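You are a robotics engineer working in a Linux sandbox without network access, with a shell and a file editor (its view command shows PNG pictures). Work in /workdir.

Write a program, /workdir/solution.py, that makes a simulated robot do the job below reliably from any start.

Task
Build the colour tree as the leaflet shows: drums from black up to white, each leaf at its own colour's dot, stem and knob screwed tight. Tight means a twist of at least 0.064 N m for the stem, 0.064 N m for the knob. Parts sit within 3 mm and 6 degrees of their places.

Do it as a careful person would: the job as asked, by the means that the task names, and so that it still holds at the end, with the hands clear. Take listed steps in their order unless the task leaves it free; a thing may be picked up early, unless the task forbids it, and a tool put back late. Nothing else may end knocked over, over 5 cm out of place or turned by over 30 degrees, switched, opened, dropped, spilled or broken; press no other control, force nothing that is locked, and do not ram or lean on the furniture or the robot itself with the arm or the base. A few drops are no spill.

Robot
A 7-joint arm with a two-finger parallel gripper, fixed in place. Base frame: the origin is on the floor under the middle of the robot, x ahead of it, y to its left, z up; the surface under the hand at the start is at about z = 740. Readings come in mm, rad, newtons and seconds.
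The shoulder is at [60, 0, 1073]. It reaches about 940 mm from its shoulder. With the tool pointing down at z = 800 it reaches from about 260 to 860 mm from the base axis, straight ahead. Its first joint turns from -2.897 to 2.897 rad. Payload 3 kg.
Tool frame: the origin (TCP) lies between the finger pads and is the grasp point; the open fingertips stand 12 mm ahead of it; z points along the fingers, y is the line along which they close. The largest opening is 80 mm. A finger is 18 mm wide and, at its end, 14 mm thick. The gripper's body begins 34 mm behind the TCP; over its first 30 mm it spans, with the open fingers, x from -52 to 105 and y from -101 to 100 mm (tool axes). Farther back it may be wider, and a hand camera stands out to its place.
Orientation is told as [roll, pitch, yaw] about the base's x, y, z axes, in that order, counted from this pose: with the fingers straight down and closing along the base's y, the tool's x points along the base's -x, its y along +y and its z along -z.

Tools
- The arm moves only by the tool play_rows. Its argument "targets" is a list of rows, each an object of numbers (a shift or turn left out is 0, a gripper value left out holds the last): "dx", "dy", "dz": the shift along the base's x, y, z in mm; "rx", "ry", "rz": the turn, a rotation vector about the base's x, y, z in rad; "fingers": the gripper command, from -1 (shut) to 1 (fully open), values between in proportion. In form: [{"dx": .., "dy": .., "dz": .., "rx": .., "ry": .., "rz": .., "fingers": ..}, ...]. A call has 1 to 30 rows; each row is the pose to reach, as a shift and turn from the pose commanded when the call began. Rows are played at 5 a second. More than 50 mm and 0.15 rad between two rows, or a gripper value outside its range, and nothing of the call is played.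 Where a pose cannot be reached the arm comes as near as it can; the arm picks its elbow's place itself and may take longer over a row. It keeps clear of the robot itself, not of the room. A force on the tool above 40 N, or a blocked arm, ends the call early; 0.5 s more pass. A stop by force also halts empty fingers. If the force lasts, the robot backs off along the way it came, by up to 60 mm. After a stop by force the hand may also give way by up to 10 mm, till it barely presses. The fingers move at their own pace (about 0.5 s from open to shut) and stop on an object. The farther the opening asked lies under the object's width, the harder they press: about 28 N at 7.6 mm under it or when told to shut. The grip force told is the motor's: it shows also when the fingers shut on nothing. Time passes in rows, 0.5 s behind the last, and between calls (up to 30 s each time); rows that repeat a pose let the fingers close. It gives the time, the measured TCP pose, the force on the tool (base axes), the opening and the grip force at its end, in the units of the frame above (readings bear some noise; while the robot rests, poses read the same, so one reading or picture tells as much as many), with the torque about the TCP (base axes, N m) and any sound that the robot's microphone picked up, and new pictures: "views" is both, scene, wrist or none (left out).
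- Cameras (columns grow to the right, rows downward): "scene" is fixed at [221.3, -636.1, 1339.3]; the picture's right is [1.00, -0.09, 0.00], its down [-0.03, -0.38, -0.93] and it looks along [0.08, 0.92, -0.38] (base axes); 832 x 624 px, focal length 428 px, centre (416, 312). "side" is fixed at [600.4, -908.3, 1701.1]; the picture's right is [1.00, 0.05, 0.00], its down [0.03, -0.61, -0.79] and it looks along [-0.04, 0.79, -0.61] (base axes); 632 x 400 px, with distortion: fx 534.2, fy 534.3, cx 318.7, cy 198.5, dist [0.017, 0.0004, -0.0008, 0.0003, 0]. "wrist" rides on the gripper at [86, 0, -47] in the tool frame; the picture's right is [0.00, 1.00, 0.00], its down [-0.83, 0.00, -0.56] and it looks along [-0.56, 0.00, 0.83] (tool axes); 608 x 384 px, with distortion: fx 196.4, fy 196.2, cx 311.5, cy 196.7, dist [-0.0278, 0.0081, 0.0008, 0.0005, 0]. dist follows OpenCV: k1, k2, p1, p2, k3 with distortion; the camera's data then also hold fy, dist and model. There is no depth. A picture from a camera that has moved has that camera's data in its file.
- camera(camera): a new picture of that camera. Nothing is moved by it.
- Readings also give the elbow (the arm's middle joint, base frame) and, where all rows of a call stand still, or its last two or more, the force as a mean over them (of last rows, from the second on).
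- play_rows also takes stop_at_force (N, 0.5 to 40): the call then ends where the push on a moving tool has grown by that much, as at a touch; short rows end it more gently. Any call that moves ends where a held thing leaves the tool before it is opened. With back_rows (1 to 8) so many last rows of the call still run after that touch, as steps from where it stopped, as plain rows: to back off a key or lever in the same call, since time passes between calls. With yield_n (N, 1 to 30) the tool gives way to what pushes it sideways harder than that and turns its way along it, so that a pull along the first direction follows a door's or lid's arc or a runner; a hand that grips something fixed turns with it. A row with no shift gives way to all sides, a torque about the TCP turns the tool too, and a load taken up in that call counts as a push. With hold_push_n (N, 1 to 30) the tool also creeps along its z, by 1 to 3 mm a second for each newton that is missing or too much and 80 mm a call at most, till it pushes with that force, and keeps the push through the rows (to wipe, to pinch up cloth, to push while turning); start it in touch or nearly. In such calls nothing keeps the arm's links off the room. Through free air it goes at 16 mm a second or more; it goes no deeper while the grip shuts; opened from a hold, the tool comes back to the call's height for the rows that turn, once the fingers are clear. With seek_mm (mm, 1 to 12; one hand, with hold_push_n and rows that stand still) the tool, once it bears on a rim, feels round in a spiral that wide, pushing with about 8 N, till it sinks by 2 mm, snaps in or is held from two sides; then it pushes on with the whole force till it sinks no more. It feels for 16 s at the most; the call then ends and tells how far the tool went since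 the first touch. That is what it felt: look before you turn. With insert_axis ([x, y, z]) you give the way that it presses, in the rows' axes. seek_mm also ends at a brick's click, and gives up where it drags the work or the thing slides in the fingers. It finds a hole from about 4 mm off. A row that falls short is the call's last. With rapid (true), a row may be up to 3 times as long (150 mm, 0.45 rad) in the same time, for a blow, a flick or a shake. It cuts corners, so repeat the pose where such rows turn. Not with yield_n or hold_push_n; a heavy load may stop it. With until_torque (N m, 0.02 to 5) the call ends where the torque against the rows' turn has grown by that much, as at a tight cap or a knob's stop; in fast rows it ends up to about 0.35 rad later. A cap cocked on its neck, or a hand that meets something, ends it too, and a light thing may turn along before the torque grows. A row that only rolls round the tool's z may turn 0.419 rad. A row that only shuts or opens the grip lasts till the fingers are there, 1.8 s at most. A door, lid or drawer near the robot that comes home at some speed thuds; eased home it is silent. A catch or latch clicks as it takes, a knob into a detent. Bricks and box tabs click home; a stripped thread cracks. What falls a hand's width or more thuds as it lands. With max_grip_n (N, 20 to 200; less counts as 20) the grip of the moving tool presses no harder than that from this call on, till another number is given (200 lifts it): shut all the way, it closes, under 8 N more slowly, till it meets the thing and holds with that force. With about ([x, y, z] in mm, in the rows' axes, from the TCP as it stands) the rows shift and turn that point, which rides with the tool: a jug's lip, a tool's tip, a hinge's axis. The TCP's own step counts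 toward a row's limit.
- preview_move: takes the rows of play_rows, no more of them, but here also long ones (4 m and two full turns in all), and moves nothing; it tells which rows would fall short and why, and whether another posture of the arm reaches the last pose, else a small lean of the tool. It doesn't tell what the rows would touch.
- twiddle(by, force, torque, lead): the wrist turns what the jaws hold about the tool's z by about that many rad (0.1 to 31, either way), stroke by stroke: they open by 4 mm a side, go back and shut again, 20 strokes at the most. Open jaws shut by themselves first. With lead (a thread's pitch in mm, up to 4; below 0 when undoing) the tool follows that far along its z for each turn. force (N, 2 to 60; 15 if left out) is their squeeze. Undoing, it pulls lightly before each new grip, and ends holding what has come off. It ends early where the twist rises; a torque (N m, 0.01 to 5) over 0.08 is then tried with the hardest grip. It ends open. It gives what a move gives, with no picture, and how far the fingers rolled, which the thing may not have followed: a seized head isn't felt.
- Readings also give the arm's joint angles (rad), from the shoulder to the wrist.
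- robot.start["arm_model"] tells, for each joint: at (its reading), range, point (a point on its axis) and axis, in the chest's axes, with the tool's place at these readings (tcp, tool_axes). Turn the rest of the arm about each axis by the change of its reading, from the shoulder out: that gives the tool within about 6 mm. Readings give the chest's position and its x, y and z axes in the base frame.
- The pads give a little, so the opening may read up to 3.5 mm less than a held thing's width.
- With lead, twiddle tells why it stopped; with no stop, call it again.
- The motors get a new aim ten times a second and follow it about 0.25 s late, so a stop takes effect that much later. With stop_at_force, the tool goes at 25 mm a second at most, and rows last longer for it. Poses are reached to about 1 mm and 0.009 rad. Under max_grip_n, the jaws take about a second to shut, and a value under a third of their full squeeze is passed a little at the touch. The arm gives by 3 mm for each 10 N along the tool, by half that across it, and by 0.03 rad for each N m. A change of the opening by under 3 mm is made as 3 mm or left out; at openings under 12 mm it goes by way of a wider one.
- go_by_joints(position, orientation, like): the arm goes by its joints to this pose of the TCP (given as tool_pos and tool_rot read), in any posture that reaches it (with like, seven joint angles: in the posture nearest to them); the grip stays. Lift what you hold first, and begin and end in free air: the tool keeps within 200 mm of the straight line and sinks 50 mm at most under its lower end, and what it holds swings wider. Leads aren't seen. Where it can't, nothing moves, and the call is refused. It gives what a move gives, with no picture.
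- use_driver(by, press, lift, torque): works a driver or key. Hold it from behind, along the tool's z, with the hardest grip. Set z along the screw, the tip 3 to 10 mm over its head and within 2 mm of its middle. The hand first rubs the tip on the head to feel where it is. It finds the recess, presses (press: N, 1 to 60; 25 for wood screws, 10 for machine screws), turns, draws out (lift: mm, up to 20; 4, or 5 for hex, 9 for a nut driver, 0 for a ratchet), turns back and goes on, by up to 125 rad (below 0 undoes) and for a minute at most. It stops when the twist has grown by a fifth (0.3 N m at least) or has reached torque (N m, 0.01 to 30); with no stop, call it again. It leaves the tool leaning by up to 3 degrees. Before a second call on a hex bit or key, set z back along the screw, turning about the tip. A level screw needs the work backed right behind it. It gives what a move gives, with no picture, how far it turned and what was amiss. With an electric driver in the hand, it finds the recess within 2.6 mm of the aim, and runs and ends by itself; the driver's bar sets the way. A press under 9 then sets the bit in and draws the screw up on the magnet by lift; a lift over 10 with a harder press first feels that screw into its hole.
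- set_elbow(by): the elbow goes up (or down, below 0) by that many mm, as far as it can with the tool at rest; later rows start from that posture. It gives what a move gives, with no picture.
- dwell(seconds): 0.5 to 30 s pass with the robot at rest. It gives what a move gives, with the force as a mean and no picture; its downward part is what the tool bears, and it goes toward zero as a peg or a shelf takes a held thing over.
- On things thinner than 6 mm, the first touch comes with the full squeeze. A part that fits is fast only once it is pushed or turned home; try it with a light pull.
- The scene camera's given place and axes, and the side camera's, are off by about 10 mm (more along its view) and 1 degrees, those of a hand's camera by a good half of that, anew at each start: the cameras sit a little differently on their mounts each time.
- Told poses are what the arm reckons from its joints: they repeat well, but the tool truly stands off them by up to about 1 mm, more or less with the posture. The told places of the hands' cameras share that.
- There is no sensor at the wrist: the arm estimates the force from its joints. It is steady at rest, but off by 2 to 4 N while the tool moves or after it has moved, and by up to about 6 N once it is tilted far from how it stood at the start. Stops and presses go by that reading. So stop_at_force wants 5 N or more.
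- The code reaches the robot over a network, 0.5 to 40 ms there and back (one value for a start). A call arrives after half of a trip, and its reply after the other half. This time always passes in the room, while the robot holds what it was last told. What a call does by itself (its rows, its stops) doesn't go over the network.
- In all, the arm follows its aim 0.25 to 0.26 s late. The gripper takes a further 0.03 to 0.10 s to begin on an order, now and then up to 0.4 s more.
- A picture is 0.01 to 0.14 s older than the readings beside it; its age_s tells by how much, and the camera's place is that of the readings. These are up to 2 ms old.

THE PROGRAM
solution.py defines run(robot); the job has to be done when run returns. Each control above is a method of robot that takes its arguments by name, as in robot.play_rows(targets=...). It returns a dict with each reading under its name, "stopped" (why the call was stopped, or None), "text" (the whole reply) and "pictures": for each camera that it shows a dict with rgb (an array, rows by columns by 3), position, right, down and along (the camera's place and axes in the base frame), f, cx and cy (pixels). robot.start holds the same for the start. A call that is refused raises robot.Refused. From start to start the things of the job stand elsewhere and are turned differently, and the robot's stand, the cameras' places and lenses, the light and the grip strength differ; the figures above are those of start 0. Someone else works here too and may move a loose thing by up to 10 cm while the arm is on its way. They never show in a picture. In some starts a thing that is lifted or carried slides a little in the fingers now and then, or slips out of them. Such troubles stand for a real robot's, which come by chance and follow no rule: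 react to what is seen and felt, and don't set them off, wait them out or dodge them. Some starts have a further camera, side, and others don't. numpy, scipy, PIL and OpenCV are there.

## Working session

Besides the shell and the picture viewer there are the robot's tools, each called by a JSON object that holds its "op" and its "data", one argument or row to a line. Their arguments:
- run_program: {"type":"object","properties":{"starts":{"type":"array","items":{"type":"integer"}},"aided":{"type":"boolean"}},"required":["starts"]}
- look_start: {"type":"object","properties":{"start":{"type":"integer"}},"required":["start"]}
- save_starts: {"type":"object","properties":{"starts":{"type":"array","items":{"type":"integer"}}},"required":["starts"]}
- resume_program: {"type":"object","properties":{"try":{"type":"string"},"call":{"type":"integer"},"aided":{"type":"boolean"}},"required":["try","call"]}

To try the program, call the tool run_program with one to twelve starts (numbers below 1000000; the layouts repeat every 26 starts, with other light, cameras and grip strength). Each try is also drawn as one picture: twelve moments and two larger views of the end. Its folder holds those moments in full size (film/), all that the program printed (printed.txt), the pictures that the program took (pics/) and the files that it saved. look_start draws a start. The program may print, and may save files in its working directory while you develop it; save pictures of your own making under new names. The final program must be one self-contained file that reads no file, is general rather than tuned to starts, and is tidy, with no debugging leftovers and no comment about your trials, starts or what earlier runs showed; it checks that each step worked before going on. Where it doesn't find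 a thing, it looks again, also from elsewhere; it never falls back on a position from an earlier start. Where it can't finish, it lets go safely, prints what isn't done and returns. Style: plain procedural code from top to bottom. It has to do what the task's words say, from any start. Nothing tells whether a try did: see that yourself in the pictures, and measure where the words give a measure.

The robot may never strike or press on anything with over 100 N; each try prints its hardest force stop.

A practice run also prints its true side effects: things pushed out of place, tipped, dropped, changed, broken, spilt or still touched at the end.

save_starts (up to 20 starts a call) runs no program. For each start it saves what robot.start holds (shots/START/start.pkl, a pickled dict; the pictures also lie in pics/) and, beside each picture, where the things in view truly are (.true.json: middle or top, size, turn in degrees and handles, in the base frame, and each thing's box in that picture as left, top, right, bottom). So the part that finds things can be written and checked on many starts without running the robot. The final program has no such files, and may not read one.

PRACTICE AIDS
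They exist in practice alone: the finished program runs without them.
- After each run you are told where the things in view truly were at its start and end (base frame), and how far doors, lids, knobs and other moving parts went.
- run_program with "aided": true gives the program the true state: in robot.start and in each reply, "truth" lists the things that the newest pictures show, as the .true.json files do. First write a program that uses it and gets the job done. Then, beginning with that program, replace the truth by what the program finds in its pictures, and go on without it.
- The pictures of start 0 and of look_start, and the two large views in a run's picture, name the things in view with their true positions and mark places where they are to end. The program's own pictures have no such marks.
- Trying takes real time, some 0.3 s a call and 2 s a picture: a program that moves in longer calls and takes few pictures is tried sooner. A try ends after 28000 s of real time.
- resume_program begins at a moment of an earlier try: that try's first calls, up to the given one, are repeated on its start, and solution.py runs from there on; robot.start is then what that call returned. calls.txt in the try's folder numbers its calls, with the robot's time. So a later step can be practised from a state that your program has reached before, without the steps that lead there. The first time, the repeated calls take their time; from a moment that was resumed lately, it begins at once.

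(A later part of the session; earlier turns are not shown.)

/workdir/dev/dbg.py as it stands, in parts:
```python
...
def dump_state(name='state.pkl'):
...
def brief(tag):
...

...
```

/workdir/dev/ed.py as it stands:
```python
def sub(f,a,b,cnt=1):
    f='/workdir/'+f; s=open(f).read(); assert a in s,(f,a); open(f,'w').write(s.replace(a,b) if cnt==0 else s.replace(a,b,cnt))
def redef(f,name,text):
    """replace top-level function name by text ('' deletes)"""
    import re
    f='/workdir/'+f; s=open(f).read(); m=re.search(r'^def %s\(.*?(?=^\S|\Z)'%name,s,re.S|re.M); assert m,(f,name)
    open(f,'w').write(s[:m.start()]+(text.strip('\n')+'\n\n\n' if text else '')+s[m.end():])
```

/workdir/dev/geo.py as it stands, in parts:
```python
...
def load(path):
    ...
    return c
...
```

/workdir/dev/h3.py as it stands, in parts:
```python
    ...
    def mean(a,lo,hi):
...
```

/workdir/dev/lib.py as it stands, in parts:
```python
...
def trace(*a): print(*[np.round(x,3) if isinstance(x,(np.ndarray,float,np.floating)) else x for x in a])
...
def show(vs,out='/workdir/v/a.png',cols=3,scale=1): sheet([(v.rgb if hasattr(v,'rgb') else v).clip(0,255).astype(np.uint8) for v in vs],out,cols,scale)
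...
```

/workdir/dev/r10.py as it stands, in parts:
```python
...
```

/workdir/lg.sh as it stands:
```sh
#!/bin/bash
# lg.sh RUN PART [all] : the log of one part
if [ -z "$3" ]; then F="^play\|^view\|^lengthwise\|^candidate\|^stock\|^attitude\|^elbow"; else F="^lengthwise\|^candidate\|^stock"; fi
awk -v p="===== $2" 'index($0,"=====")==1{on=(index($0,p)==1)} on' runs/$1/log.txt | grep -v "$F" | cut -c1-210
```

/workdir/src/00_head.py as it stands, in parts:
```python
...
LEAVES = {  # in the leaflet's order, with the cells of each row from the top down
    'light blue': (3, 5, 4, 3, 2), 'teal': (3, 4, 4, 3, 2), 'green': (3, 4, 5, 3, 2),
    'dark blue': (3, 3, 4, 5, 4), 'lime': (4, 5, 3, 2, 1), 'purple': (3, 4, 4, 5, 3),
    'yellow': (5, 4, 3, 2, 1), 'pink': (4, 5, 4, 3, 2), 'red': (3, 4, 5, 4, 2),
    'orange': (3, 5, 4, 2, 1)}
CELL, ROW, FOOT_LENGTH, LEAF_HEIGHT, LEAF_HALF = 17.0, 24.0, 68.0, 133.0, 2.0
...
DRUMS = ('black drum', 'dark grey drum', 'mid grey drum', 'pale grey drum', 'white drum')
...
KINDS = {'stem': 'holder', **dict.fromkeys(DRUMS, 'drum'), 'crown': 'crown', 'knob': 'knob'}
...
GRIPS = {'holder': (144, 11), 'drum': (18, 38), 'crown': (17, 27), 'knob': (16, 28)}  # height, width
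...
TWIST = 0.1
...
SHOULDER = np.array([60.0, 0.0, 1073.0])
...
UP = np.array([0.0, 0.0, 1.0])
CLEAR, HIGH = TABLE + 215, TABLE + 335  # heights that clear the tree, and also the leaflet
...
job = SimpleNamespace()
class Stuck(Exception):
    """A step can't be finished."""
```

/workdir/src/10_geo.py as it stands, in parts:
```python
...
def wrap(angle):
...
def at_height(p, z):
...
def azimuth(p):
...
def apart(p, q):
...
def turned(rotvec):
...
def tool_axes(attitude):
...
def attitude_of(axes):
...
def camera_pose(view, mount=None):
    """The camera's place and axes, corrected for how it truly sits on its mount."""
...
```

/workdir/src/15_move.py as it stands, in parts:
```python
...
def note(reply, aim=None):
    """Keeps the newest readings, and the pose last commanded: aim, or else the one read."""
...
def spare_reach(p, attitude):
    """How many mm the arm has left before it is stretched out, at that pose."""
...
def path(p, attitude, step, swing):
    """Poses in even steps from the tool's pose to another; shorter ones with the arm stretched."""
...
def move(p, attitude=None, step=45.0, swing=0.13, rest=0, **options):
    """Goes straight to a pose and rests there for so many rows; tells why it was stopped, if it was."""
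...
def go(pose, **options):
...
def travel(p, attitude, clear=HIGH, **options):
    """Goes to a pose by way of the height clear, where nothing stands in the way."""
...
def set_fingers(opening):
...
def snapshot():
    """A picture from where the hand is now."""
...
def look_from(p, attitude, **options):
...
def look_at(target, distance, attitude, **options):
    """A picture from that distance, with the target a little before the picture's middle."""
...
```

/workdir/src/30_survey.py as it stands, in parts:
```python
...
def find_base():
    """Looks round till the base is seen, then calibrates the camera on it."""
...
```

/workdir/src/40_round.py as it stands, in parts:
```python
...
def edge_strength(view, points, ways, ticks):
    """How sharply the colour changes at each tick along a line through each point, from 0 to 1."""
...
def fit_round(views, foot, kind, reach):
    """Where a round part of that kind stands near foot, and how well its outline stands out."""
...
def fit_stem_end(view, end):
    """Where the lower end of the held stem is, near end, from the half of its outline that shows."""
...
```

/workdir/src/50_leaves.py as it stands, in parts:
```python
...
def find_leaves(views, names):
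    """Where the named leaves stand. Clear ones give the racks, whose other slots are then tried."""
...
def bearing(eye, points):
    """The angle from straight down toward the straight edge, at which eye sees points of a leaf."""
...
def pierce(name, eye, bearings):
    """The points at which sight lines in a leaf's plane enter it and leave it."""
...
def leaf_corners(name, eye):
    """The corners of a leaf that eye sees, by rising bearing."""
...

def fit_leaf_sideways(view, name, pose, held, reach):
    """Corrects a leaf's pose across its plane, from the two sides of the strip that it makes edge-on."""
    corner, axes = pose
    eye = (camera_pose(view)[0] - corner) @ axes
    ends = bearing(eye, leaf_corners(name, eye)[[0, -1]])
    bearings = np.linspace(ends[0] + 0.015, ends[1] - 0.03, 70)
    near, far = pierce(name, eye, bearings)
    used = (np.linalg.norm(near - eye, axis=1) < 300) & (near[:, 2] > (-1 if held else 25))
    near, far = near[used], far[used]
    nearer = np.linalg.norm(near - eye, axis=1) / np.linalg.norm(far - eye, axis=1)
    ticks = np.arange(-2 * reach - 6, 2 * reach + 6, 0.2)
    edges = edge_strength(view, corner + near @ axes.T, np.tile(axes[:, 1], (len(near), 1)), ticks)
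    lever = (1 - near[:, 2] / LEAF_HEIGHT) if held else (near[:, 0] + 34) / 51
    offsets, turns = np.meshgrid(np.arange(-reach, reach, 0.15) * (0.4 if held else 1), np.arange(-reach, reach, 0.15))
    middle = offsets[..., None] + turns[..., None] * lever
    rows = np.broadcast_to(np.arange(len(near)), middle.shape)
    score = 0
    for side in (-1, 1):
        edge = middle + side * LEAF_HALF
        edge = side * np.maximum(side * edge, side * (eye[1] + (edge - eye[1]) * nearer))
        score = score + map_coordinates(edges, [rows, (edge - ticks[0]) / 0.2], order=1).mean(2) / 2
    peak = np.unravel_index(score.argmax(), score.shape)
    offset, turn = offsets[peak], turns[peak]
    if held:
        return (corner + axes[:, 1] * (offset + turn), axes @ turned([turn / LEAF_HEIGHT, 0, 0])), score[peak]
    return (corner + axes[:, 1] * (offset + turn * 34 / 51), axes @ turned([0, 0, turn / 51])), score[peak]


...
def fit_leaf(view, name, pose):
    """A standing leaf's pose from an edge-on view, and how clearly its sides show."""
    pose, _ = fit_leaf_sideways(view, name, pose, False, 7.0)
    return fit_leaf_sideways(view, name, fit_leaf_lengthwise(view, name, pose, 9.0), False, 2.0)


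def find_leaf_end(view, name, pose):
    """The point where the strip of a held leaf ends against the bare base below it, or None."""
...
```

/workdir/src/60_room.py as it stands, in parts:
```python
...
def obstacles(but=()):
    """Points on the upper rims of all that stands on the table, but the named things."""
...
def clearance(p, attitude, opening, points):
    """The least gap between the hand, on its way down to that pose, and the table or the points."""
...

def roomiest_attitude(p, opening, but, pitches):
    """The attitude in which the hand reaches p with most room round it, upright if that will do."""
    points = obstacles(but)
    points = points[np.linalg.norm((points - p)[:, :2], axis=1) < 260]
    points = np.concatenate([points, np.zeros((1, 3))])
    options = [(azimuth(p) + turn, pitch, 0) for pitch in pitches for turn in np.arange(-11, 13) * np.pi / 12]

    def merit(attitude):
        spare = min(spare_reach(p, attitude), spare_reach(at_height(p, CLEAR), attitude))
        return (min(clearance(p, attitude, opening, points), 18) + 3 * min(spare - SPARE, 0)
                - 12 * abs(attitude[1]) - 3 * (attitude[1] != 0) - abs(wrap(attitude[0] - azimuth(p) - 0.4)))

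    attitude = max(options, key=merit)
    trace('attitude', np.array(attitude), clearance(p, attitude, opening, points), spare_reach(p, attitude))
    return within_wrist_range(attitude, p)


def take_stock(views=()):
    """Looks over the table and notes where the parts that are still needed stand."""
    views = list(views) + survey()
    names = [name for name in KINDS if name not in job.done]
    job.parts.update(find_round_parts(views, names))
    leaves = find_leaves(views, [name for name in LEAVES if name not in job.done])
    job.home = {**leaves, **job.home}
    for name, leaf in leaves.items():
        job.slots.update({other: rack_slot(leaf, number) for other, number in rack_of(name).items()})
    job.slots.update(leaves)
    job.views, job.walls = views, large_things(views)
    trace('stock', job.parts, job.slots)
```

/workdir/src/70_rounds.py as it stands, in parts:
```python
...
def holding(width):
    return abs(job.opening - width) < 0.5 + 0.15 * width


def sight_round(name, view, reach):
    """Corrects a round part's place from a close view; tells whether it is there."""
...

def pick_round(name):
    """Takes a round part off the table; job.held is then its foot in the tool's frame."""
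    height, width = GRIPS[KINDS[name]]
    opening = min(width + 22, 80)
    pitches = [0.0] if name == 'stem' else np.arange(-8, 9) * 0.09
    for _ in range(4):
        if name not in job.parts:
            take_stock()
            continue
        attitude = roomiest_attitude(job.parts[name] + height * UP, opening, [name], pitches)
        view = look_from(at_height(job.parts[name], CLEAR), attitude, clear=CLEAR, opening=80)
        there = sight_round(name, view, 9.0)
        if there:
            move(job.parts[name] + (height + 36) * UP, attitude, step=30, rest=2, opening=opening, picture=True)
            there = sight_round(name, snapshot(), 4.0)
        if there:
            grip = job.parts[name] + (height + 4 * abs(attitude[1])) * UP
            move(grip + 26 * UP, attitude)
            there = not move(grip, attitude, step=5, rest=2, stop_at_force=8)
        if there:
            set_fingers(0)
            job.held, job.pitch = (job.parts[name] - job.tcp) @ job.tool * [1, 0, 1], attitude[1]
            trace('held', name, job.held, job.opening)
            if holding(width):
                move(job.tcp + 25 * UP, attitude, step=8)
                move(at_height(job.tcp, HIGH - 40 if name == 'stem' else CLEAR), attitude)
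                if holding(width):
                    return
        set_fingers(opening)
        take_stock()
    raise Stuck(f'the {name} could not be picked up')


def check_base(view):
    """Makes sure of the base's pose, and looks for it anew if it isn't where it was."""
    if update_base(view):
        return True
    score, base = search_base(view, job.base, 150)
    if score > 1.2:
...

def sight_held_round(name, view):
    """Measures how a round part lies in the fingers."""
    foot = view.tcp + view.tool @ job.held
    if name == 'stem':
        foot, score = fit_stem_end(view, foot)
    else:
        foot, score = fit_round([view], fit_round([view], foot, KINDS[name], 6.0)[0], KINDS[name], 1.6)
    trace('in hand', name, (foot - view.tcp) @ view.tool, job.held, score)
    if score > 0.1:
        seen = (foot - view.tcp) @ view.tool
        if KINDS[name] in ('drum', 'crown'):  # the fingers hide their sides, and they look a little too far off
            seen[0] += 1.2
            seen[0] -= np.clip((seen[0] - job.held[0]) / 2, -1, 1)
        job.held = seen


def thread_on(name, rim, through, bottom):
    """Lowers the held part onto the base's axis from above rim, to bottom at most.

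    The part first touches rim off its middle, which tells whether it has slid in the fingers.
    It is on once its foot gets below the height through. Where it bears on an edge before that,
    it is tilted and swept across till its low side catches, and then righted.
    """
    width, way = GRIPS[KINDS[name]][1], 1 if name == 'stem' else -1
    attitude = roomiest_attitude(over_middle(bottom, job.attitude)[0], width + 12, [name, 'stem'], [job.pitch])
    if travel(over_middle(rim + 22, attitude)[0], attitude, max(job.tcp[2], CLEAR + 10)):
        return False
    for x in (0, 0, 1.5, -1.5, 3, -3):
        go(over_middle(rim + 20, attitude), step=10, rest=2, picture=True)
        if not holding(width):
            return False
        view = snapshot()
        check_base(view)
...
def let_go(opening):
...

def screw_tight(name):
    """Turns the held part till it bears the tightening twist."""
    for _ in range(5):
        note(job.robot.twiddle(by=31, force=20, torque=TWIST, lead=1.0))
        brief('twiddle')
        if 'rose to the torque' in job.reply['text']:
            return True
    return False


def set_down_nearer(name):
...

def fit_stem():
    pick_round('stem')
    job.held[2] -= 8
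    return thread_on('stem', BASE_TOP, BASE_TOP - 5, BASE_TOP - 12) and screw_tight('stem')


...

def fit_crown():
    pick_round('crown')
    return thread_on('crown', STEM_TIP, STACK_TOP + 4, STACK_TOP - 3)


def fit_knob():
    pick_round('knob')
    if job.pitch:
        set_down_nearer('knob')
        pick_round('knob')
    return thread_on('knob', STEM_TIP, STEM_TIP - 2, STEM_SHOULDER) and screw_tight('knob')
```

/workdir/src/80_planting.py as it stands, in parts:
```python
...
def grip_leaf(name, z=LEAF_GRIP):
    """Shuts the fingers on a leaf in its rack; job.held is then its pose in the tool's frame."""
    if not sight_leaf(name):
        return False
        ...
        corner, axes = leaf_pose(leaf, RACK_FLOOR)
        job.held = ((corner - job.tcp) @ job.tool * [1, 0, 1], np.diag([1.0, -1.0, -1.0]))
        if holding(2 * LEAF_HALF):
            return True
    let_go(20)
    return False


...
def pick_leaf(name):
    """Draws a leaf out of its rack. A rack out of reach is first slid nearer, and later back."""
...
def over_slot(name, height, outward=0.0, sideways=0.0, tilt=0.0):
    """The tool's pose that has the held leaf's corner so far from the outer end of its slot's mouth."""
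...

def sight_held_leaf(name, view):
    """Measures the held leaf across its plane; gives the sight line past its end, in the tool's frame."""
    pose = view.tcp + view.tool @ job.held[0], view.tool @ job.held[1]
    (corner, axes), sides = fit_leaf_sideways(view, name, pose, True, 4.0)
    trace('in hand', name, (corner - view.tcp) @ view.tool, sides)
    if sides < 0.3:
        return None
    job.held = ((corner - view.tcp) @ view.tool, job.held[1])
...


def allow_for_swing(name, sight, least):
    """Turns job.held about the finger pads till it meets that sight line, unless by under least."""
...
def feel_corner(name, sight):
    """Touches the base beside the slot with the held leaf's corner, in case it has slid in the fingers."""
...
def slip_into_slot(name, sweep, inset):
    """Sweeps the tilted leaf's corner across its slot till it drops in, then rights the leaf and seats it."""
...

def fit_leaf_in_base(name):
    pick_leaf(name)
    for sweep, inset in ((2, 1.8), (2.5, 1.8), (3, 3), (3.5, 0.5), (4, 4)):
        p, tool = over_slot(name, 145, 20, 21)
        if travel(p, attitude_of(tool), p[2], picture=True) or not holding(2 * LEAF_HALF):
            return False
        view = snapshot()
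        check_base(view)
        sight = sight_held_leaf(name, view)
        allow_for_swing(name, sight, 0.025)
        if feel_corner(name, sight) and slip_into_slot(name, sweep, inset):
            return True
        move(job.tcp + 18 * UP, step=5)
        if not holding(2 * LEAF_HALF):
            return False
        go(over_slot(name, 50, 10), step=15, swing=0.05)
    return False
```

```bash
cd /workdir && ./lg.sh 023_start24 knob | head; ./lg.sh 023_start24 crown | head -20;  ./lg.sh 023_start17 crown all | head -20; ./lg.sh 023_start6 "dark grey" all | head -14;  ./lg.sh 023_start6 stem; grep -B3 -A4 "left the tool" runs/023_start13/log.txt | cut -c1-200
```

```text
===== knob 971.4
sight knob [944.845 -15.873 740.   ] [-0.1 -0.4  0. ] 0.31
sight knob [944.245 -15.973 740.   ] [-0.6 -0.1  0. ] 0.19
===== crown 939.2
true crown [875.0, -130.0, 747.0] [-72.4  -0.1 195.5] tilt 0 yaw 146.0 [740.0, 754.0]
sight crown [ 876.645 -130.973  740.   ] [ 1.6 -1.4  0. ] 0.26
true crown [875.0, -130.0, 747.0] [-18.    0.8  42.2] tilt 0 yaw 146.0 [740.0, 754.0]
sight crown [ 876.345 -130.373  740.   ] [-0.3  0.6  0. ] 0.381
held crown [-7.023  0.    17.87 ] 26.9
true crown [666.0, 240.0, 937.0] [-4.7  0.6 10.8] tilt 0 yaw 82.0 [929.0, 944.0]
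base [666.458 239.613   0.153] [ 0.159  0.461 -0.   ] 6 5 0.211
slid crown 0.502
in hand crown [-7.995 -1.592 18.047] [-7.199 -0.001 18.34 ] 0.3
felt crown 0 883.751 [1.8, -2.6, 0.7] True
===== crown 823.9
attitude [0.733 0.    0.   ] 21.824 165.289
play [688.  -33.2 954.9] [0.728 0.    0.002] err [ 0.036 -0.084 -0.1  ] F [1.0, 1.3, 0.0] 13.5  t 825.9 q3 -0.194
play [687.9 -33.2 954.8] [0.737 0.    0.   ] err [-0.064 -0.084 -0.2  ] F [0.2, 0.4, -0.7] 79.6  t 827.0 q3 -0.192
view 58
true crown [690.0, -35.0, 747.0] [ -0.3  -2.7 207.8] tilt 0 yaw 126.0 [740.0, 754.0]
sight crown [688.264 -34.316 740.   ] [ 0.3 -1.2  0. ] 0.244
play [688.  -34.1 792.8] [0.737 0.    0.   ] err [-0.264  0.216 -0.2  ] F [-0.8, 0.4, -0.2] 48.6  t 829.2 q3 -0.159
view 59
true crown [690.0, -35.0, 747.0] [-0.9 -2.  45.8] tilt 0 yaw 126.0 [740.0, 754.0]
sight crown [688.564 -33.816 740.   ] [0.3 0.5 0. ] 0.239
play [688.2 -34.2 783.3] [0.728 0.    0.   ] err [-0.364 -0.384  0.3  ] F [-0.9, 0.3, 0.9] 48.6  t 829.9 q3 -0.155
play [689.  -33.4 757.3] [0.728 0.    0.   ] err [0.436 0.416 0.3  ] F [-0.6, -0.1, 0.1] 48.6  t 832.0 q3 -0.143
held crown [ 0.594 -0.    17.3  ] 27.4
play [688.4 -33.2 782.2] [0.728 0.    0.   ] err [-0.5  0.1 -0.1] F [-1.0, 1.1, -3.1] 27.4  t 834.5 q3 -0.152
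play [688.8 -33.5 955.5] [ 0.735 -0.002  0.002] err [ 0.4 -0.3  0.5] F [-1.1, 0.1, -0.7] 0.0 stopped in row 4: the held thing left the tool; the commande t 836.0 q3 -0.188
play [ 688.6  -33.1 1075.4] [ 0.733 -0.003  0.002] err [-0.2  0.6  0.4] F [-1.5, 1.1, -1.9] 48.9  t 838.5 q3 -0.192
play [ 478.3  133.5 1074.6] [ 0.306  0.117 -0.003] err [-0.937 -0.068 -0.4  ] F [0.6, -0.9, -0.9] 48.9  t 840.2 q3 0.0
play [ 479.7  133.7 1075.2] [ 0.307  0.119 -0.002] err [0.463 0.132 0.2  ] F [0.2, -0.7, -1.6] 80.0  t 841.3 q3 0.0
view 60
===== dark grey drum 281.5
attitude [1.661 0.    0.   ] 40.14 326.851
play [255.1 420.  954.7] [ 1.658 -0.002  0.   ] err [ 0.518 -0.02  -0.3  ] F [1.0, 0.3, 0.5] 49.5  t 284.5 q3 0.419
elbow [ 0.719 -0.084  0.419  2.492  0.052  0.724 -0.562] [ 1.101 -0.077  0.035  2.492  0.005  0.723 -0.527] [255.1 420.  954.7] [ 1.658 -0.002  0.   ] 286.6
play [255.1 420.1 954.8] [ 1.658 -0.002  0.   ] err [ 0.518  0.08  -0.2  ] F [0.4, 0.5, 1.0] 79.5  t 287.8 q3 0.035
view 23
true dark grey drum [255.0, 422.0, 752.0] [ -1.5  -0.1 202.8] tilt 0 yaw 113.0 [740.0, 764.0]
sight dark grey drum [254.982 420.92  740.   ] [0.4 0.9 0. ] 0.391
play [255.1 420.7 794.3] [ 1.658 -0.002  0.   ] err [ 0.118 -0.22   0.3  ] F [-0.2, -0.4, 0.6] 59.4  t 290.0 q3 0.007
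view 24
true dark grey drum [255.0, 422.0, 752.0] [-1.2 -0.  42.3] tilt 0 yaw 113.0 [740.0, 764.0]
sight dark grey drum [253.582 421.82  740.   ] [-1.4  0.9  0. ] 0.289
play [253.5 421.2 783.5] [ 1.66  -0.002  0.   ] err [-0.082 -0.62  -0.5  ] F [0.6, 0.4, 0.5] 59.4  t 290.8 q3 0.007
play [253.7 422.2 758.1] [ 1.658 -0.004  0.   ] err [0.118 0.38  0.1  ] F [0.4, 0.7, 0.5] 59.4  t 292.9 q3 0.009
===== stem 65.9
sight stem [302.282 670.82  740.   ] [-1.1  2.   0. ] 0.468
sight stem [301.882 671.72  740.   ] [-0.4  0.9  0. ] 0.415
held stem [  0.161   0.    144.2  ] 11.6
base [558.499 345.318   0.16 ] [-0.183  0.297 -0.   ] 9 9 0.139
slid stem -0.198
in hand stem [  2.93    0.237 136.001] [  0.162   0.001 136.002] 0.402
felt stem 0 764.199 [0.4, -0.2, 0.5] True
felt stem 0 763.891 [-0.7, -0.8, 0.5] True
felt stem 0 763.806 [0.2, 0.6, 0.6] True
base [558.44 345.15   0.16] [-0.059 -0.168 -0.   ] 9 9 0.15
slid stem -0.409
in hand stem [  6.687   0.228 135.592] [  2.929   0.235 135.592] 0.447
felt stem 0 763.923 [0.4, 0.5, 1.3] True
felt stem 0 756.421 [-1.0, -3.8, 0.3] True
twiddle | time_s: 208.1; tool_pos: [558.0, 347.3, 889.1]; ft_force: [0.9, -0.4, 0.8]; mean force: [0.77, -0.46, 0.67]; wrist_torque: [0.17, 0.03, 0.01]; opening: 19.5; grip_force: 0.0; fingers rolled: 18.5; str
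twiddle | time_s: 248.4; tool_pos: [558.1, 347.8, 888.3]; ft_force: [0.6, -0.1, 0.4]; mean force: [0.56, -0.15, 0.47]; wrist_torque: [0.06, -0.06, 0.12]; opening: 19.5; grip_force: 0.1; fingers rolled: 6.353; s
leaf pink [290.633 725.355  -2.194] [ 1.699  3.21  -6.286] 0.433 pink
play [270.9 697.5 896.2] [0.946 0.    0.002] err [ 0.105 -0.243  0.2  ] F [0.2, -1.7, -1.2] 20.4  t 652.5 q3 0.211
play [271.1 697.7 873.3] [0.946 0.    0.002] err [ 0.305 -0.043 -0.7  ] F [0.2, -2.3, -0.6] 20.4  t 654.4 q3 0.206
play [271.2 698.3 902. ] [0.946 0.    0.002] err [0.405 0.557 0.   ] F [-0.8, -1.6, -0.6] 0.0 stopped in row 4: the held thing left the tool; the commande t 657.2 q3 0.215
play [ 271.1  697.9 1016.4] [0.946 0.    0.002] err [-0.1 -0.4 -0.6] F [1.5, -0.1, -1.9] 0.0  t 658.9 q3 0.237
play [270.9 697.6 954.5] [0.944 0.    0.002] err [ 0.105 -0.143 -0.5  ] F [0.6, -0.9, -0.4] 0.0  t 660.0 q3 0.23
play [270.5 697.3 915.3] [0.946 0.    0.002] err [-0.295 -0.443  0.3  ] F [1.0, -1.3, -0.5] 30.0  t 661.2 q3 0.223
view 49
```

```bash
cd /workdir && ./lg.sh 023_start24 knob all | head -16; ./lg.sh 023_start6 "dark grey" all | sed -n 15,24p; grep -A3 "LOST\|left the tool" runs/023_start17/log.txt | tail -1; grep "true crown" runs/023_start17/log.txt | tail -1; cd dev; python3 -c "
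from r10 import *
import glob
fs=sorted(glob.glob('/workdir/runs/023_start24/view*.pkl'))
ks=[int(l.split()[1]) for l in open('/workdir/runs/023_start24/log.txt').read().split('===== knob')[1].split('\n') if l.startswith('view')]
show([V('023_start24',k) for k in ks[:2]],cols=2)"
```

```text
===== knob 971.4
attitude [3.124 0.72  0.   ] 3.375 0.169
play [945.3 -16.7 954.4] [3.133 0.725 0.003] err [ 0.355 -1.227 -0.6  ] F [1.3, 0.7, 0.5] 36.7  t 975.1 q3 0.332
play [945.1 -16.6 971.3] [3.133 0.725 0.005] err [-0.2    0.1   -0.248] F [1.5, -1.6, 0.1] 36.7  t 976.1 q3 0.342
elbow [-0.239  1.033  0.332  1.084 -0.532  0.358 -2.868] [-0.049  0.969  0.044  1.114 -0.058  0.337 -3.121] [945.  -16.3 970.8] [3.131 0.723 0.   ] 977.4
play [945.1 -15.7 955.1] [3.122 0.723 0.002] err [ 0.155 -0.227  0.1  ] F [1.5, -2.2, 0.4] 80.0  t 978.8 q3 0.033
view 77
sight knob [944.845 -15.873 740.   ] [-0.1 -0.4  0. ] 0.31
play [944.9 -16.1 793.1] [3.122 0.723 0.002] err [ 0.055 -0.227  1.1  ] F [1.7, -1.4, 1.7] 49.9  t 982.7 q3 0.045
view 78
sight knob [944.245 -15.973 740.   ] [-0.6 -0.1  0. ] 0.19
play [944.5 -16.3 785.3] [3.122 0.725 0.002] err [ 0.255 -0.327  0.42 ] F [1.7, -1.7, 0.1] 49.9  t 984.5 q3 0.047
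play [945.5 -16.2 766.4] [ 3.121  0.722 -0.009] err [ 1.255 -0.227  7.52 ] F [1.4, -0.6, 1.8] 49.9 stopped in row 7: the force on the tool changed by as much a t 986.5 q3 0.072
play [ 945.5  -15.7 1074.9] [ 3.122  0.722 -0.007] err [ 0.   0.5 -0.1] F [1.4, -1.2, -1.0] 49.9  t 991.8 q3 0.115
play [ 468.9  161.4 1075.2] [0.374 0.121 0.005] err [-0.317 -0.283  0.2  ] F [2.1, -1.6, -0.6] 49.9  t 997.2 q3 -0.346
elbow [ 0.742 -0.272 -0.346  2.318 -0.087  1.203  0.077] [ 0.367 -0.255  0.005  2.318  0.009  1.199 -0.005] [ 469.3  161.6 1074.9] [0.375 0.121 0.007] 998.5
held dark grey drum [ 0.203  0.    18.101] 39.6
play [253.7 422.  783. ] [ 1.667  0.003 -0.   ] err [-0.1 -0.1 -0.1] F [1.9, 0.0, 0.2] 39.6  t 295.4 q3 0.01
play [253.2 421.6 926.4] [1.667 0.002 0.   ] err [ -0.5  -0.4 -28.6] F [-0.3, 0.4, -0.4] 0.0 stopped in row 4: the held thing left the tool; the commande t 296.6 q3 0.045
play [ 253.1  421.  1075.5] [ 1.667  0.    -0.002] err [-0.2 -0.7  0.5] F [1.1, 0.7, -0.4] 60.1  t 299.2 q3 0.063
play [ 420.7  251.2 1074.6] [ 0.607  0.122 -0.001] err [-0.447 -0.142 -0.4  ] F [0.6, 0.2, 0.2] 60.1  t 301.6 q3 -0.106
play [ 421.4  251.5 1074.7] [ 0.607  0.122 -0.001] err [ 0.253  0.158 -0.3  ] F [0.7, -0.2, -0.1] 79.9  t 302.7 q3 -0.108
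view 25
true dark grey drum [255.0, 422.0, 752.0] [ -0.1 235.3 324.9] tilt 0 yaw 121.0 [740.0, 764.0]
play [ 255.9  394.4 1074.9] [ 1.11   0.122 -0.004] err [-0.536  0.683 -0.1  ] F [1.6, 0.3, 1.2] 79.9  t 304.4 q3 0.101
play [ 256.4  394.1 1075.1] [ 1.108  0.121 -0.002] err [-0.036  0.383  0.1  ] F [1.2, 0.3, 1.2] 79.9  t 305.6 q3 0.099
play [ 479.7  133.7 1075.2] [ 0.307  0.119 -0.002] err [0.463 0.132 0.2  ] F [0.2, -0.7, -1.6] 80.0  t 841.3 q3 0.0
true crown [691.0, -33.0, 747.0] [-223.3   89.2  302.9] tilt 0 yaw 121.0 [740.0, 754.0]
```

View /workdir/v/a.png

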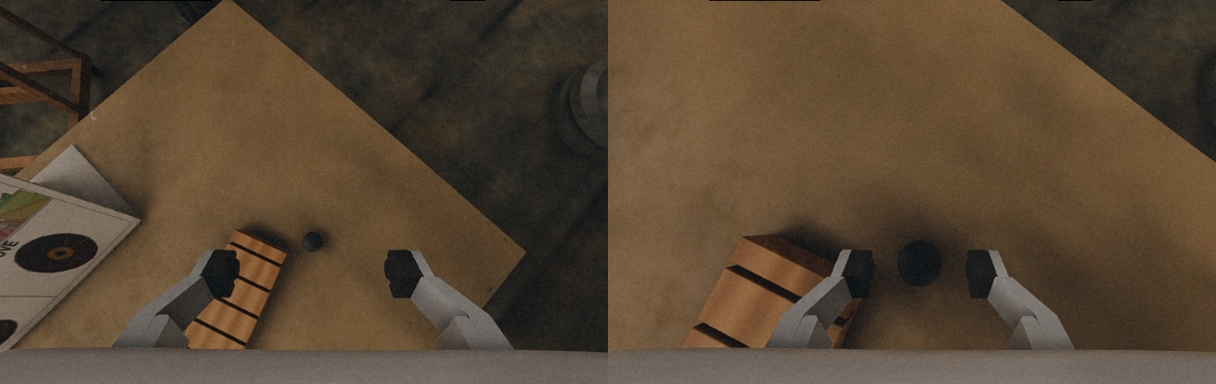

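```bash
cd /workdir/dev && cat > s8.py <<'E'
from lib import *
import lib
lib.trace=lambda *a:None
seen={}
for f in sorted(glob.glob('/workdir/runs/02*/state_stem.pkl')):
    s=int(f.split('start')[1].split('/')[0])%26; seen[s]=f
print(sorted(set(range(26))-set(seen)))
for s,f in sorted(seen.items()):
    vars(job).update(pickle.load(open(f,'rb'))); job.done=['stem',*DRUMS,*LEAVES]
    out=f'{s:2d} '
    for name in ('crown','knob'):
        h,w=GRIPS[name]; p=job.parts[name]+h*UP; r=apart(p,SHOULDER)
        a=roomiest_attitude(p,w+10,[name],np.arange(-8,9)*0.09)
        out+=f'{name} r{r:.0f} yaw{wrap(a[0]-azimuth(p)):.2f} pitch{a[1]:.2f} clear{clearance(p+4*abs(a[1])*UP,a,w+10,obstacles([name])):.1f} spare{spare_reach(p,a):.0f}/{spare_reach(at_height(p,CLEAR),a):.0f} | '
        job.done.append(name)
    print(out)
E
python3 s8.py; python3 -c "
import pickle;d=pickle.load(open('/workdir/shots/24/start.pkl','rb'));import numpy as np;print(d['arm_model'])" | cut -c1-1500
```

```text
[0, 2, 19, 21, 25]
 1 crown r466 yaw0.26 pitch0.00 clear18.4 spare324/329 | knob r780 yaw0.26 pitch-0.09 clear23.6 spare32/38 | 
 3 crown r731 yaw0.52 pitch0.00 clear43.2 spare65/68 | knob r687 yaw0.52 pitch0.00 clear26.3 spare108/112 | 
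 4 crown r635 yaw0.26 pitch0.00 clear21.3 spare159/162 | knob r697 yaw0.52 pitch0.00 clear46.0 spare99/102 | 
 5 crown r644 yaw0.26 pitch0.00 clear17.9 spare150/153 | knob r776 yaw0.52 pitch0.00 clear19.8 spare20/23 | 
 6 crown r674 yaw0.52 pitch0.00 clear47.0 spare121/125 | knob r740 yaw0.52 pitch0.00 clear35.4 spare56/59 | 
 7 crown r704 yaw0.52 pitch0.00 clear47.0 spare92/95 | knob r853 yaw-3.14 pitch0.54 clear14.9 spare21/46 | 
 8 crown r742 yaw0.52 pitch0.00 clear47.0 spare54/57 | knob r854 yaw-3.14 pitch0.54 clear15.2 spare20/44 | 
 9 crown r665 yaw0.00 pitch0.00 clear22.1 spare130/133 | knob r741 yaw0.52 pitch0.00 clear42.0 spare54/57 | 
10 crown r799 yaw-0.79 pitch-0.18 clear22.7 spare20/27 | knob r731 yaw0.52 pitch0.00 clear21.8 spare64/68 | 
11 crown r515 yaw0.52 pitch0.00 clear31.4 spare276/281 | knob r612 yaw0.52 pitch0.00 clear46.0 spare182/186 | 
12 crown r600 yaw0.52 pitch0.00 clear47.0 spare194/198 | knob r849 yaw2.88 pitch0.54 clear30.7 spare23/47 | 
13 crown r488 yaw0.52 pitch0.00 clear29.2 spare302/307 | knob r561 yaw0.52 pitch0.00 clear46.0 spare232/236 | 
14 crown r629 yaw0.52 pitch0.00 clear20.0 spare165/169 | knob r698 yaw0.26 pitch0.00 clear19.8 spare97/100 | 
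15 crown r676 yaw0.52 pitch0.00 clear19.2 spare119/122 | knob r702 yaw0.52 pitch0.00 clear46.0 spare94/97 | 
16 crown r370 yaw0.52 pitch0.00 clear21.3 spare414/421 | knob r587 yaw0.26 pitch0.00 clear18.6 spare206/210 | 
17 crown r629 yaw0.79 pitch0.00 clear23.4 spare165/169 | knob r805 yaw0.26 pitch-0.18 clear30.1 spare23/31 | 
18 crown r667 yaw0.52 pitch0.00 clear21.5 spare128/131 | knob r835 yaw2.62 pitch0.45 clear35.4 spare21/39 | 
20 crown r771 yaw0.52 pitch0.00 clear40.1 spare25/28 | knob r846 yaw2.88 pitch0.54 clear30.7 spare26/50 | 
22 crown r685 yaw0.52 pitch0.00 clear47.0 spare110/113 | knob r755 yaw0.79 pitch0.00 clear19.5 spare41/44 | 
23 crown r696 yaw0.52 pitch0.00 clear28.9 spare99/102 | knob r793 yaw0.00 pitch-0.09 clear38.2 spare20/26 | 
24 crown r825 yaw2.62 pitch0.36 clear40.9 spare22/36 | knob r885 yaw-3.14 pitch0.72 clear9.4 spare0/35 | 
{'at': [0.08866, -0.26442, -0.35709, 2.46423, -0.1138, 0.92852, -0.18797], 'range': [[-2.86234, 2.86234], [-1.72788, 1.72788], [-2.86234, 2.86234], [0.10472, 3.03687], [-2.86234, 2.86234], [-0.57596, 3.12414], [-3.64774, 2.07694]], 'point': [[60.0, 0.0, 0.0], [60.0, 0.0, 0.0], [-22.3, -7.3, 305.0], [54.6, -29.4, 325.2], [403.2, -105.4, 161.0], [403.2, -105.4, 161.0], [489.7, -121.9, 54.0]], 'axis': [[0.0, 0.0, 1.0], [-0.0886, 0.9961, 0.0], [-0.2604, -0.0232, 0.9652], [0.253, 0.9631, 0.0914], [0.7869, -0.1499, -0.5986], [0.1875, 0.9823, 0.0004], [0.0006, 0.0003, -1.0]], 'slides': [False, False, False, False, False, False, False], 'tcp': [489.7, -121.9, -46.0], 'tool_axes': [[-1.0, 0.0006, -0.0006], [0.0006, 1.0, 0.0003], [0.0006, 0.0003, -1.0]]}
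```

```bash
cd /workdir && cat > dev/s9.py <<'E'
import sys,re,glob,numpy as np
for r in sorted(sum([glob.glob(f'/workdir/runs/{a}*') for a in sys.argv[1:]],[])):
    out=''
    for l in open(r+'/log.txt'):
        if l.startswith(('in hand stem','in hand knob')): h=float(re.findall(r'\[([^\]]*)\]',l)[0].split()[2]); n=l.split()[2]; out+=f' | {n}'
        if l.startswith(('felt stem','felt knob')): out+=' f%.1f'%float(l.split()[3])
        if l.startswith('twiddle'):
            z=float(re.search(r'tool_pos: \[([^\]]*)\]',l)[1].split(',')[2]); out+=' %.1f/%.0f'%(z-h,float(re.search(r'rolled: ([-\d.]*)',l)[1]))
    print(r[-7:],out)
E
python3 dev/s9.py 023 022; grep twiddle runs/023_start18/log.txt | cut -c150-900 | tail -2; grep twiddle runs/022_start11/log.txt | cut -c150-900 | tail -3
```

```text
_start1  | stem f756.1 753.5/18 753.0/7
start11  | stem f764.0 f756.1 755.4/19 754.6/6 | knob f909.2 f906.4 902.8/18 900.5/16 900.4/4
start12  | stem f763.8 f756.1 753.0/19 752.5/6 | knob f906.1 902.3/18 900.5/16 899.9/4
_start8  | stem f756.1 753.1/21 752.8/4 | knob f905.9 903.7/18 901.9/16 901.1/4
_start1  | stem f763.7 f755.8 752.5/22 752.6/3
start13  | stem f756.2 753.9/19 752.7/6 | knob f906.1 903.2/18 900.1/16 899.6/4
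start14  | stem f755.9 754.2/19 753.9/6
start15  | stem f756.1 753.7/18 752.4/6
start16  | stem f756.0 752.2/19 750.7/6 | knob f906.0 903.6/18 900.4/16 899.5/4
start17  | stem f756.1 754.3/19 753.8/6
start18  | stem f756.2 755.0/18 754.2/6 | knob f906.0 902.5/18 899.2/16 898.2/3
start20  | stem f756.1 753.7/18 752.9/6 | knob f910.0 f906.0 903.2/18 900.4/16 899.8/3
start22  | stem f756.0 752.7/19 752.3/5 | knob f906.2 903.1/18 899.8/19 899.6/1
start23  | stem f756.3 753.4/18 752.8/6 | knob f906.0 901.7/18 898.9/16 898.2/4
start24  | stem f764.0 f756.1 754.5/22 753.8/3
_start6  | stem f764.2 f763.9 f763.8 | stem f763.9 f756.4 753.5/18 752.7/6 | knob f909.5 f905.9 902.7/18 899.8/16 899.2/3
06]; opening: 45.1; grip_force: 0.0; fingers rolled: 15.708; strokes: 6
-0.05]; opening: 45.1; grip_force: 0.1; fingers rolled: 3.211; strokes: 4; stopped: the twist at the wrist rose to the torque asked for
]; opening: 45.0; grip_force: 0.1; stops so far: 1, the hardest at 40 N; fingers rolled: 17.977; strokes: 7
02]; opening: 44.6; grip_force: 0.2; stops so far: 1, the hardest at 40 N; fingers rolled: 15.708; strokes: 6
 -0.05]; opening: 44.3; grip_force: 0.1; stops so far: 1, the hardest at 40 N; fingers rolled: 3.665; strokes: 4; stopped: the twist at the wrist rose to the torque asked for
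```

```bash
cd /workdir && cat > /tmp/e.py <<'E'
import sys; sys.path.insert(0,'/workdir/dev')
from ed import *
# --- leaves: no sideways fit in the hand
redef('src/50_leaves.py','fit_leaf_sideways','''
def fit_leaf_sideways(view, name, pose, reach):
    """Corrects a standing leaf's pose across its plane, from the sides of the strip that it makes edge-on."""
    corner, axes = pose
    eye = (camera_pose(view)[0] - corner) @ axes
    ends = bearing(eye, leaf_corners(name, eye)[[0, -1]])
    near, far = pierce(name, eye, np.linspace(ends[0] + 0.015, ends[1] - 0.03, 70))
    used = (np.linalg.norm(near - eye, axis=1) < 300) & (near[:, 2] > 25)
    near, far = near[used], far[used]
    nearer = np.linalg.norm(near - eye, axis=1) / np.linalg.norm(far - eye, axis=1)
    ticks = np.arange(-2 * reach - 6, 2 * reach + 6, 0.2)
    edges = edge_strength(view, corner + near @ axes.T, np.tile(axes[:, 1], (len(near), 1)), ticks)
    offsets, turns = np.meshgrid(np.arange(-reach, reach, 0.15), np.arange(-reach, reach, 0.15))
    middle = offsets[..., None] + turns[..., None] * (near[:, 0] + 34) / 51
    rows = np.broadcast_to(np.arange(len(near)), middle.shape)
    score = 0
    for side in (-1, 1):
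        edge = middle + side * LEAF_HALF
        edge = side * np.maximum(side * edge, side * (eye[1] + (edge - eye[1]) * nearer))
        score = score + map_coordinates(edges, [rows, (edge - ticks[0]) / 0.2], order=1).mean(2) / 2
    peak = np.unravel_index(score.argmax(), score.shape)
    offset, turn = offsets[peak], turns[peak]
    return (corner + axes[:, 1] * (offset + turn * 34 / 51), axes @ turned([0, 0, turn / 51])), score[peak]
''')
sub('src/50_leaves.py','''pose, False, 7.0)''','pose, 7.0)')
sub('src/50_leaves.py','''9.0), False, 2.0)''','9.0), 2.0)')
redef('src/80_planting.py','sight_held_leaf','''
def sight_held_leaf(name, view):
    """The sight line past the end of the held leaf, as two points in the tool's frame, or None."""
    trace('in hand', name, job.held[0], 0)
    end = find_leaf_end(view, name, (view.tcp + view.tool @ job.held[0], view.tool @ job.held[1]))
    return None if end is None else (np.array([camera_pose(view)[0], end - 0.3 * view.tool[:, 0]]) - view.tcp) @ view.tool
''')
redef('src/80_planting.py','fit_leaf_in_base','''
def fit_leaf_in_base(name):
    pick_leaf(name)
    for attempt, (sweep, inset) in enumerate(((2, 1.8), (2.5, 1.8), (3, 3), (3, 1.8), (3.5, 0.5), (4, 4))):
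        p, tool = over_slot(name, 145, 20, 21)
        if travel(p, attitude_of(tool), p[2], picture=True) or not holding(2 * LEAF_HALF):
            return False
        view = snapshot()
        check_base(view)
        sight = sight_held_leaf(name, view)
        allow_for_swing(name, sight, 0.008 if attempt else 0.025)
        if feel_corner(name, sight) and slip_into_slot(name, sweep, inset):
            return True
        move(job.tcp + 18 * UP, step=5)
        if not holding(2 * LEAF_HALF):
            return False
        go(over_slot(name, 50, 10), step=15, swing=0.05)
    return False
''')
sub('src/80_planting.py',"np.diag([1.0, -1.0, -1.0]))\n","np.diag([1.0, -1.0, -1.0]))\n        job.taken = job.tcp, job.attitude\n")
sub('src/70_rounds.py',"return abs(job.opening - width) < 0.5 + 0.15 * width","return max(width - 4, 1) < job.opening < width + 3.5")
redef('src/70_rounds.py','pick_round','''
def pick_round(name):
    """Takes a round part off the table; job.held is then its foot in the tool's frame."""
    height, width = GRIPS[KINDS[name]]
    pitches, blocked = [0.0] if name == 'stem' else np.arange(-9, 10) * 0.09, []
    for _ in range(5):
        if name not in job.parts:
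            take_stock()
            continue
        attitude = roomiest_attitude(job.parts[name] + height * UP, width + 11, [name], pitches, blocked)
        view = look_from(at_height(job.parts[name], CLEAR), attitude, clear=CLEAR, opening=80)
        there = sight_round(name, view, 9.0)
        if there:
            above = job.parts[name] + (height + 36) * UP
            move(above, attitude, step=30, rest=2, opening=width + 22, picture=True)
            there = sight_round(name, snapshot(), 4.0)
        if not there:
            take_stock()
            continue
        grip = job.parts[name] + (height + 4 * abs(attitude[1])) * UP
        move(grip + 26 * UP, attitude, opening=width + 11)
        if move(grip, attitude, step=5, rest=2, stop_at_force=8):
            blocked.append(attitude)
            continue
        set_fingers(0)
        job.held, job.taken = (job.parts[name] - job.tcp) @ job.tool * [1, 0, 1], (job.tcp, attitude)
        trace('held', name, job.held, job.opening)
        if not holding(width):
            let_go(width + 22)
            take_stock()
            continue
        move(job.tcp + 25 * UP, attitude, step=8)
        move(at_height(job.tcp, HIGH - 40 if name == 'stem' else CLEAR), attitude)
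        if job.opening > 1:
            return
        take_stock()
    raise Stuck(f'the {name} could not be picked up')
''')
sub('src/70_rounds.py',"[job.pitch]","[job.taken[1][1]]",0)
sub('src/70_rounds.py',"if job.pitch:","if job.taken[1][1]:")
redef('src/70_rounds.py','sight_held_round','''
def sight_held_round(name, view):
    """Measures how far along the finger pads the foot of a round part lies."""
    foot = view.tcp + view.tool @ job.held
    if name == 'stem':
        seen, score = fit_stem_end(view, foot)
    else:
        seen, score = fit_round([view], fit_round([view], foot, KINDS[name], 6.0)[0], KINDS[name], 1.6)
    trace('in hand', name, (seen - view.tcp) @ view.tool, job.held, score)
    back = np.cross(view.tool[:, 1], -UP)
    shift = (seen - foot) @ back
    if KINDS[name] in ('drum', 'crown'):  # with their sides hidden they look a little too far off
        shift += 1.3 - np.clip((shift + 1.3) / 2, -1, 1)
    if score > 0.1:
        job.held = job.held + shift * back @ view.tool
''')
sub('src/60_room.py',"def roomiest_attitude(p, opening, but, pitches):","def roomiest_attitude(p, opening, but, pitches, blocked=()):")
sub('src/60_room.py',"abs(wrap(attitude[0] - azimuth(p) - 0.4)))","abs(wrap(attitude[0] - azimuth(p) - 0.4))\n                - 25 * sum(abs(wrap(attitude[0] - other[0])) < 0.2 for other in blocked))")
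sub('src/60_room.py','''    leaves = find_leaves(views, [name for name in LEAVES if name not in job.done])
''','''    names = [name for name in LEAVES if name not in job.done]
    leaves = find_leaves(views, names) if names else {}
''')
sub('src/80_planting.py',"                if holding(2 * LEAF_HALF):\n                    return\n","                if job.opening > 1:\n                    return\n")
redef('src/70_rounds.py','screw_tight','''
def screw_tight(name):
    """Turns the held part till it bears the tightening twist."""
    for _ in range(5):
        note(job.robot.twiddle(by=31, force=20, torque=TWIST, lead=1.0))
        brief('twiddle')
        if 'rose to the torque' in job.reply['text']:
            return True
    raise Stuck(f'the {name} turns without getting tight')
''')
sub('src/70_rounds.py','def fit_stem():','def fit_stem(name):')
sub('src/70_rounds.py','def fit_crown():','def fit_crown(name):')
sub('src/70_rounds.py','def fit_knob():','def fit_knob(name):')
E
python3 /tmp/e.py; cat > src/90_main.py <<'E'
# ---------------------------------------------------------------- the job

def put_back():
    """Takes a part that is still held back to where it came from, and lets go when it stands there."""
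    if job.reply['grip_force'] > 5 and job.opening > 1:
        p, attitude = job.taken
        travel(p + 35 * UP, attitude, HIGH - 30)
        move(p - 2 * UP, attitude, step=3, stop_at_force=6)
        let_go(job.opening + 12)


def install(name):
    fit = {'stem': fit_stem, 'crown': fit_crown, 'knob': fit_knob}.get(name, fit_drum if name in DRUMS else fit_leaf_in_base)
    trace('=====', name, job.reply['time_s']); job.now = name; dump_state('state_%s.pkl' % name)
    for _ in range(3):
        if fit(name):
            let_go(job.opening + 10)
            job.done.append(name)
            return
        put_back()
        take_stock()
    raise Stuck(f'the {name} could not be fitted')


def run(robot):
    job.robot, job.mount = robot, np.zeros(7)
    job.parts, job.slots, job.home, job.done = {}, {}, {}, []
    note(robot.start)
    steps = ['stem', *DRUMS, *LEAVES, 'crown', 'knob']
    try:
        take_stock(find_base())
        for name in steps:
            install(name)
            if name in ('orange', 'knob'):
                for turn in (-0.6, 0.9):
                    look_at(at_height(job.base, 840), 240, (azimuth(job.base) + turn, 0.3, 0), clear=CLEAR, opening=80)
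    except (Stuck, robot.Refused) as trouble:
        print(f'Stopped: {trouble}.')
        put_back()
    move(at_height(job.tcp, max(HIGH, job.tcp[2])))
    left = [name for name in steps if name not in job.done]
    print('Not done: ' + ', '.join(left) if left else 'The colour tree is built.')


E
./mk.sh "" && cd dev && python3 -c "
from lib import *
t=tool_axes(np.array([0.3,0.0,0])); print(np.cross(t[:,1],-UP), t[:,0])"
```

```text
[-0.955 -0.296  0.   ] [-0.955 -0.296  0.   ]
```

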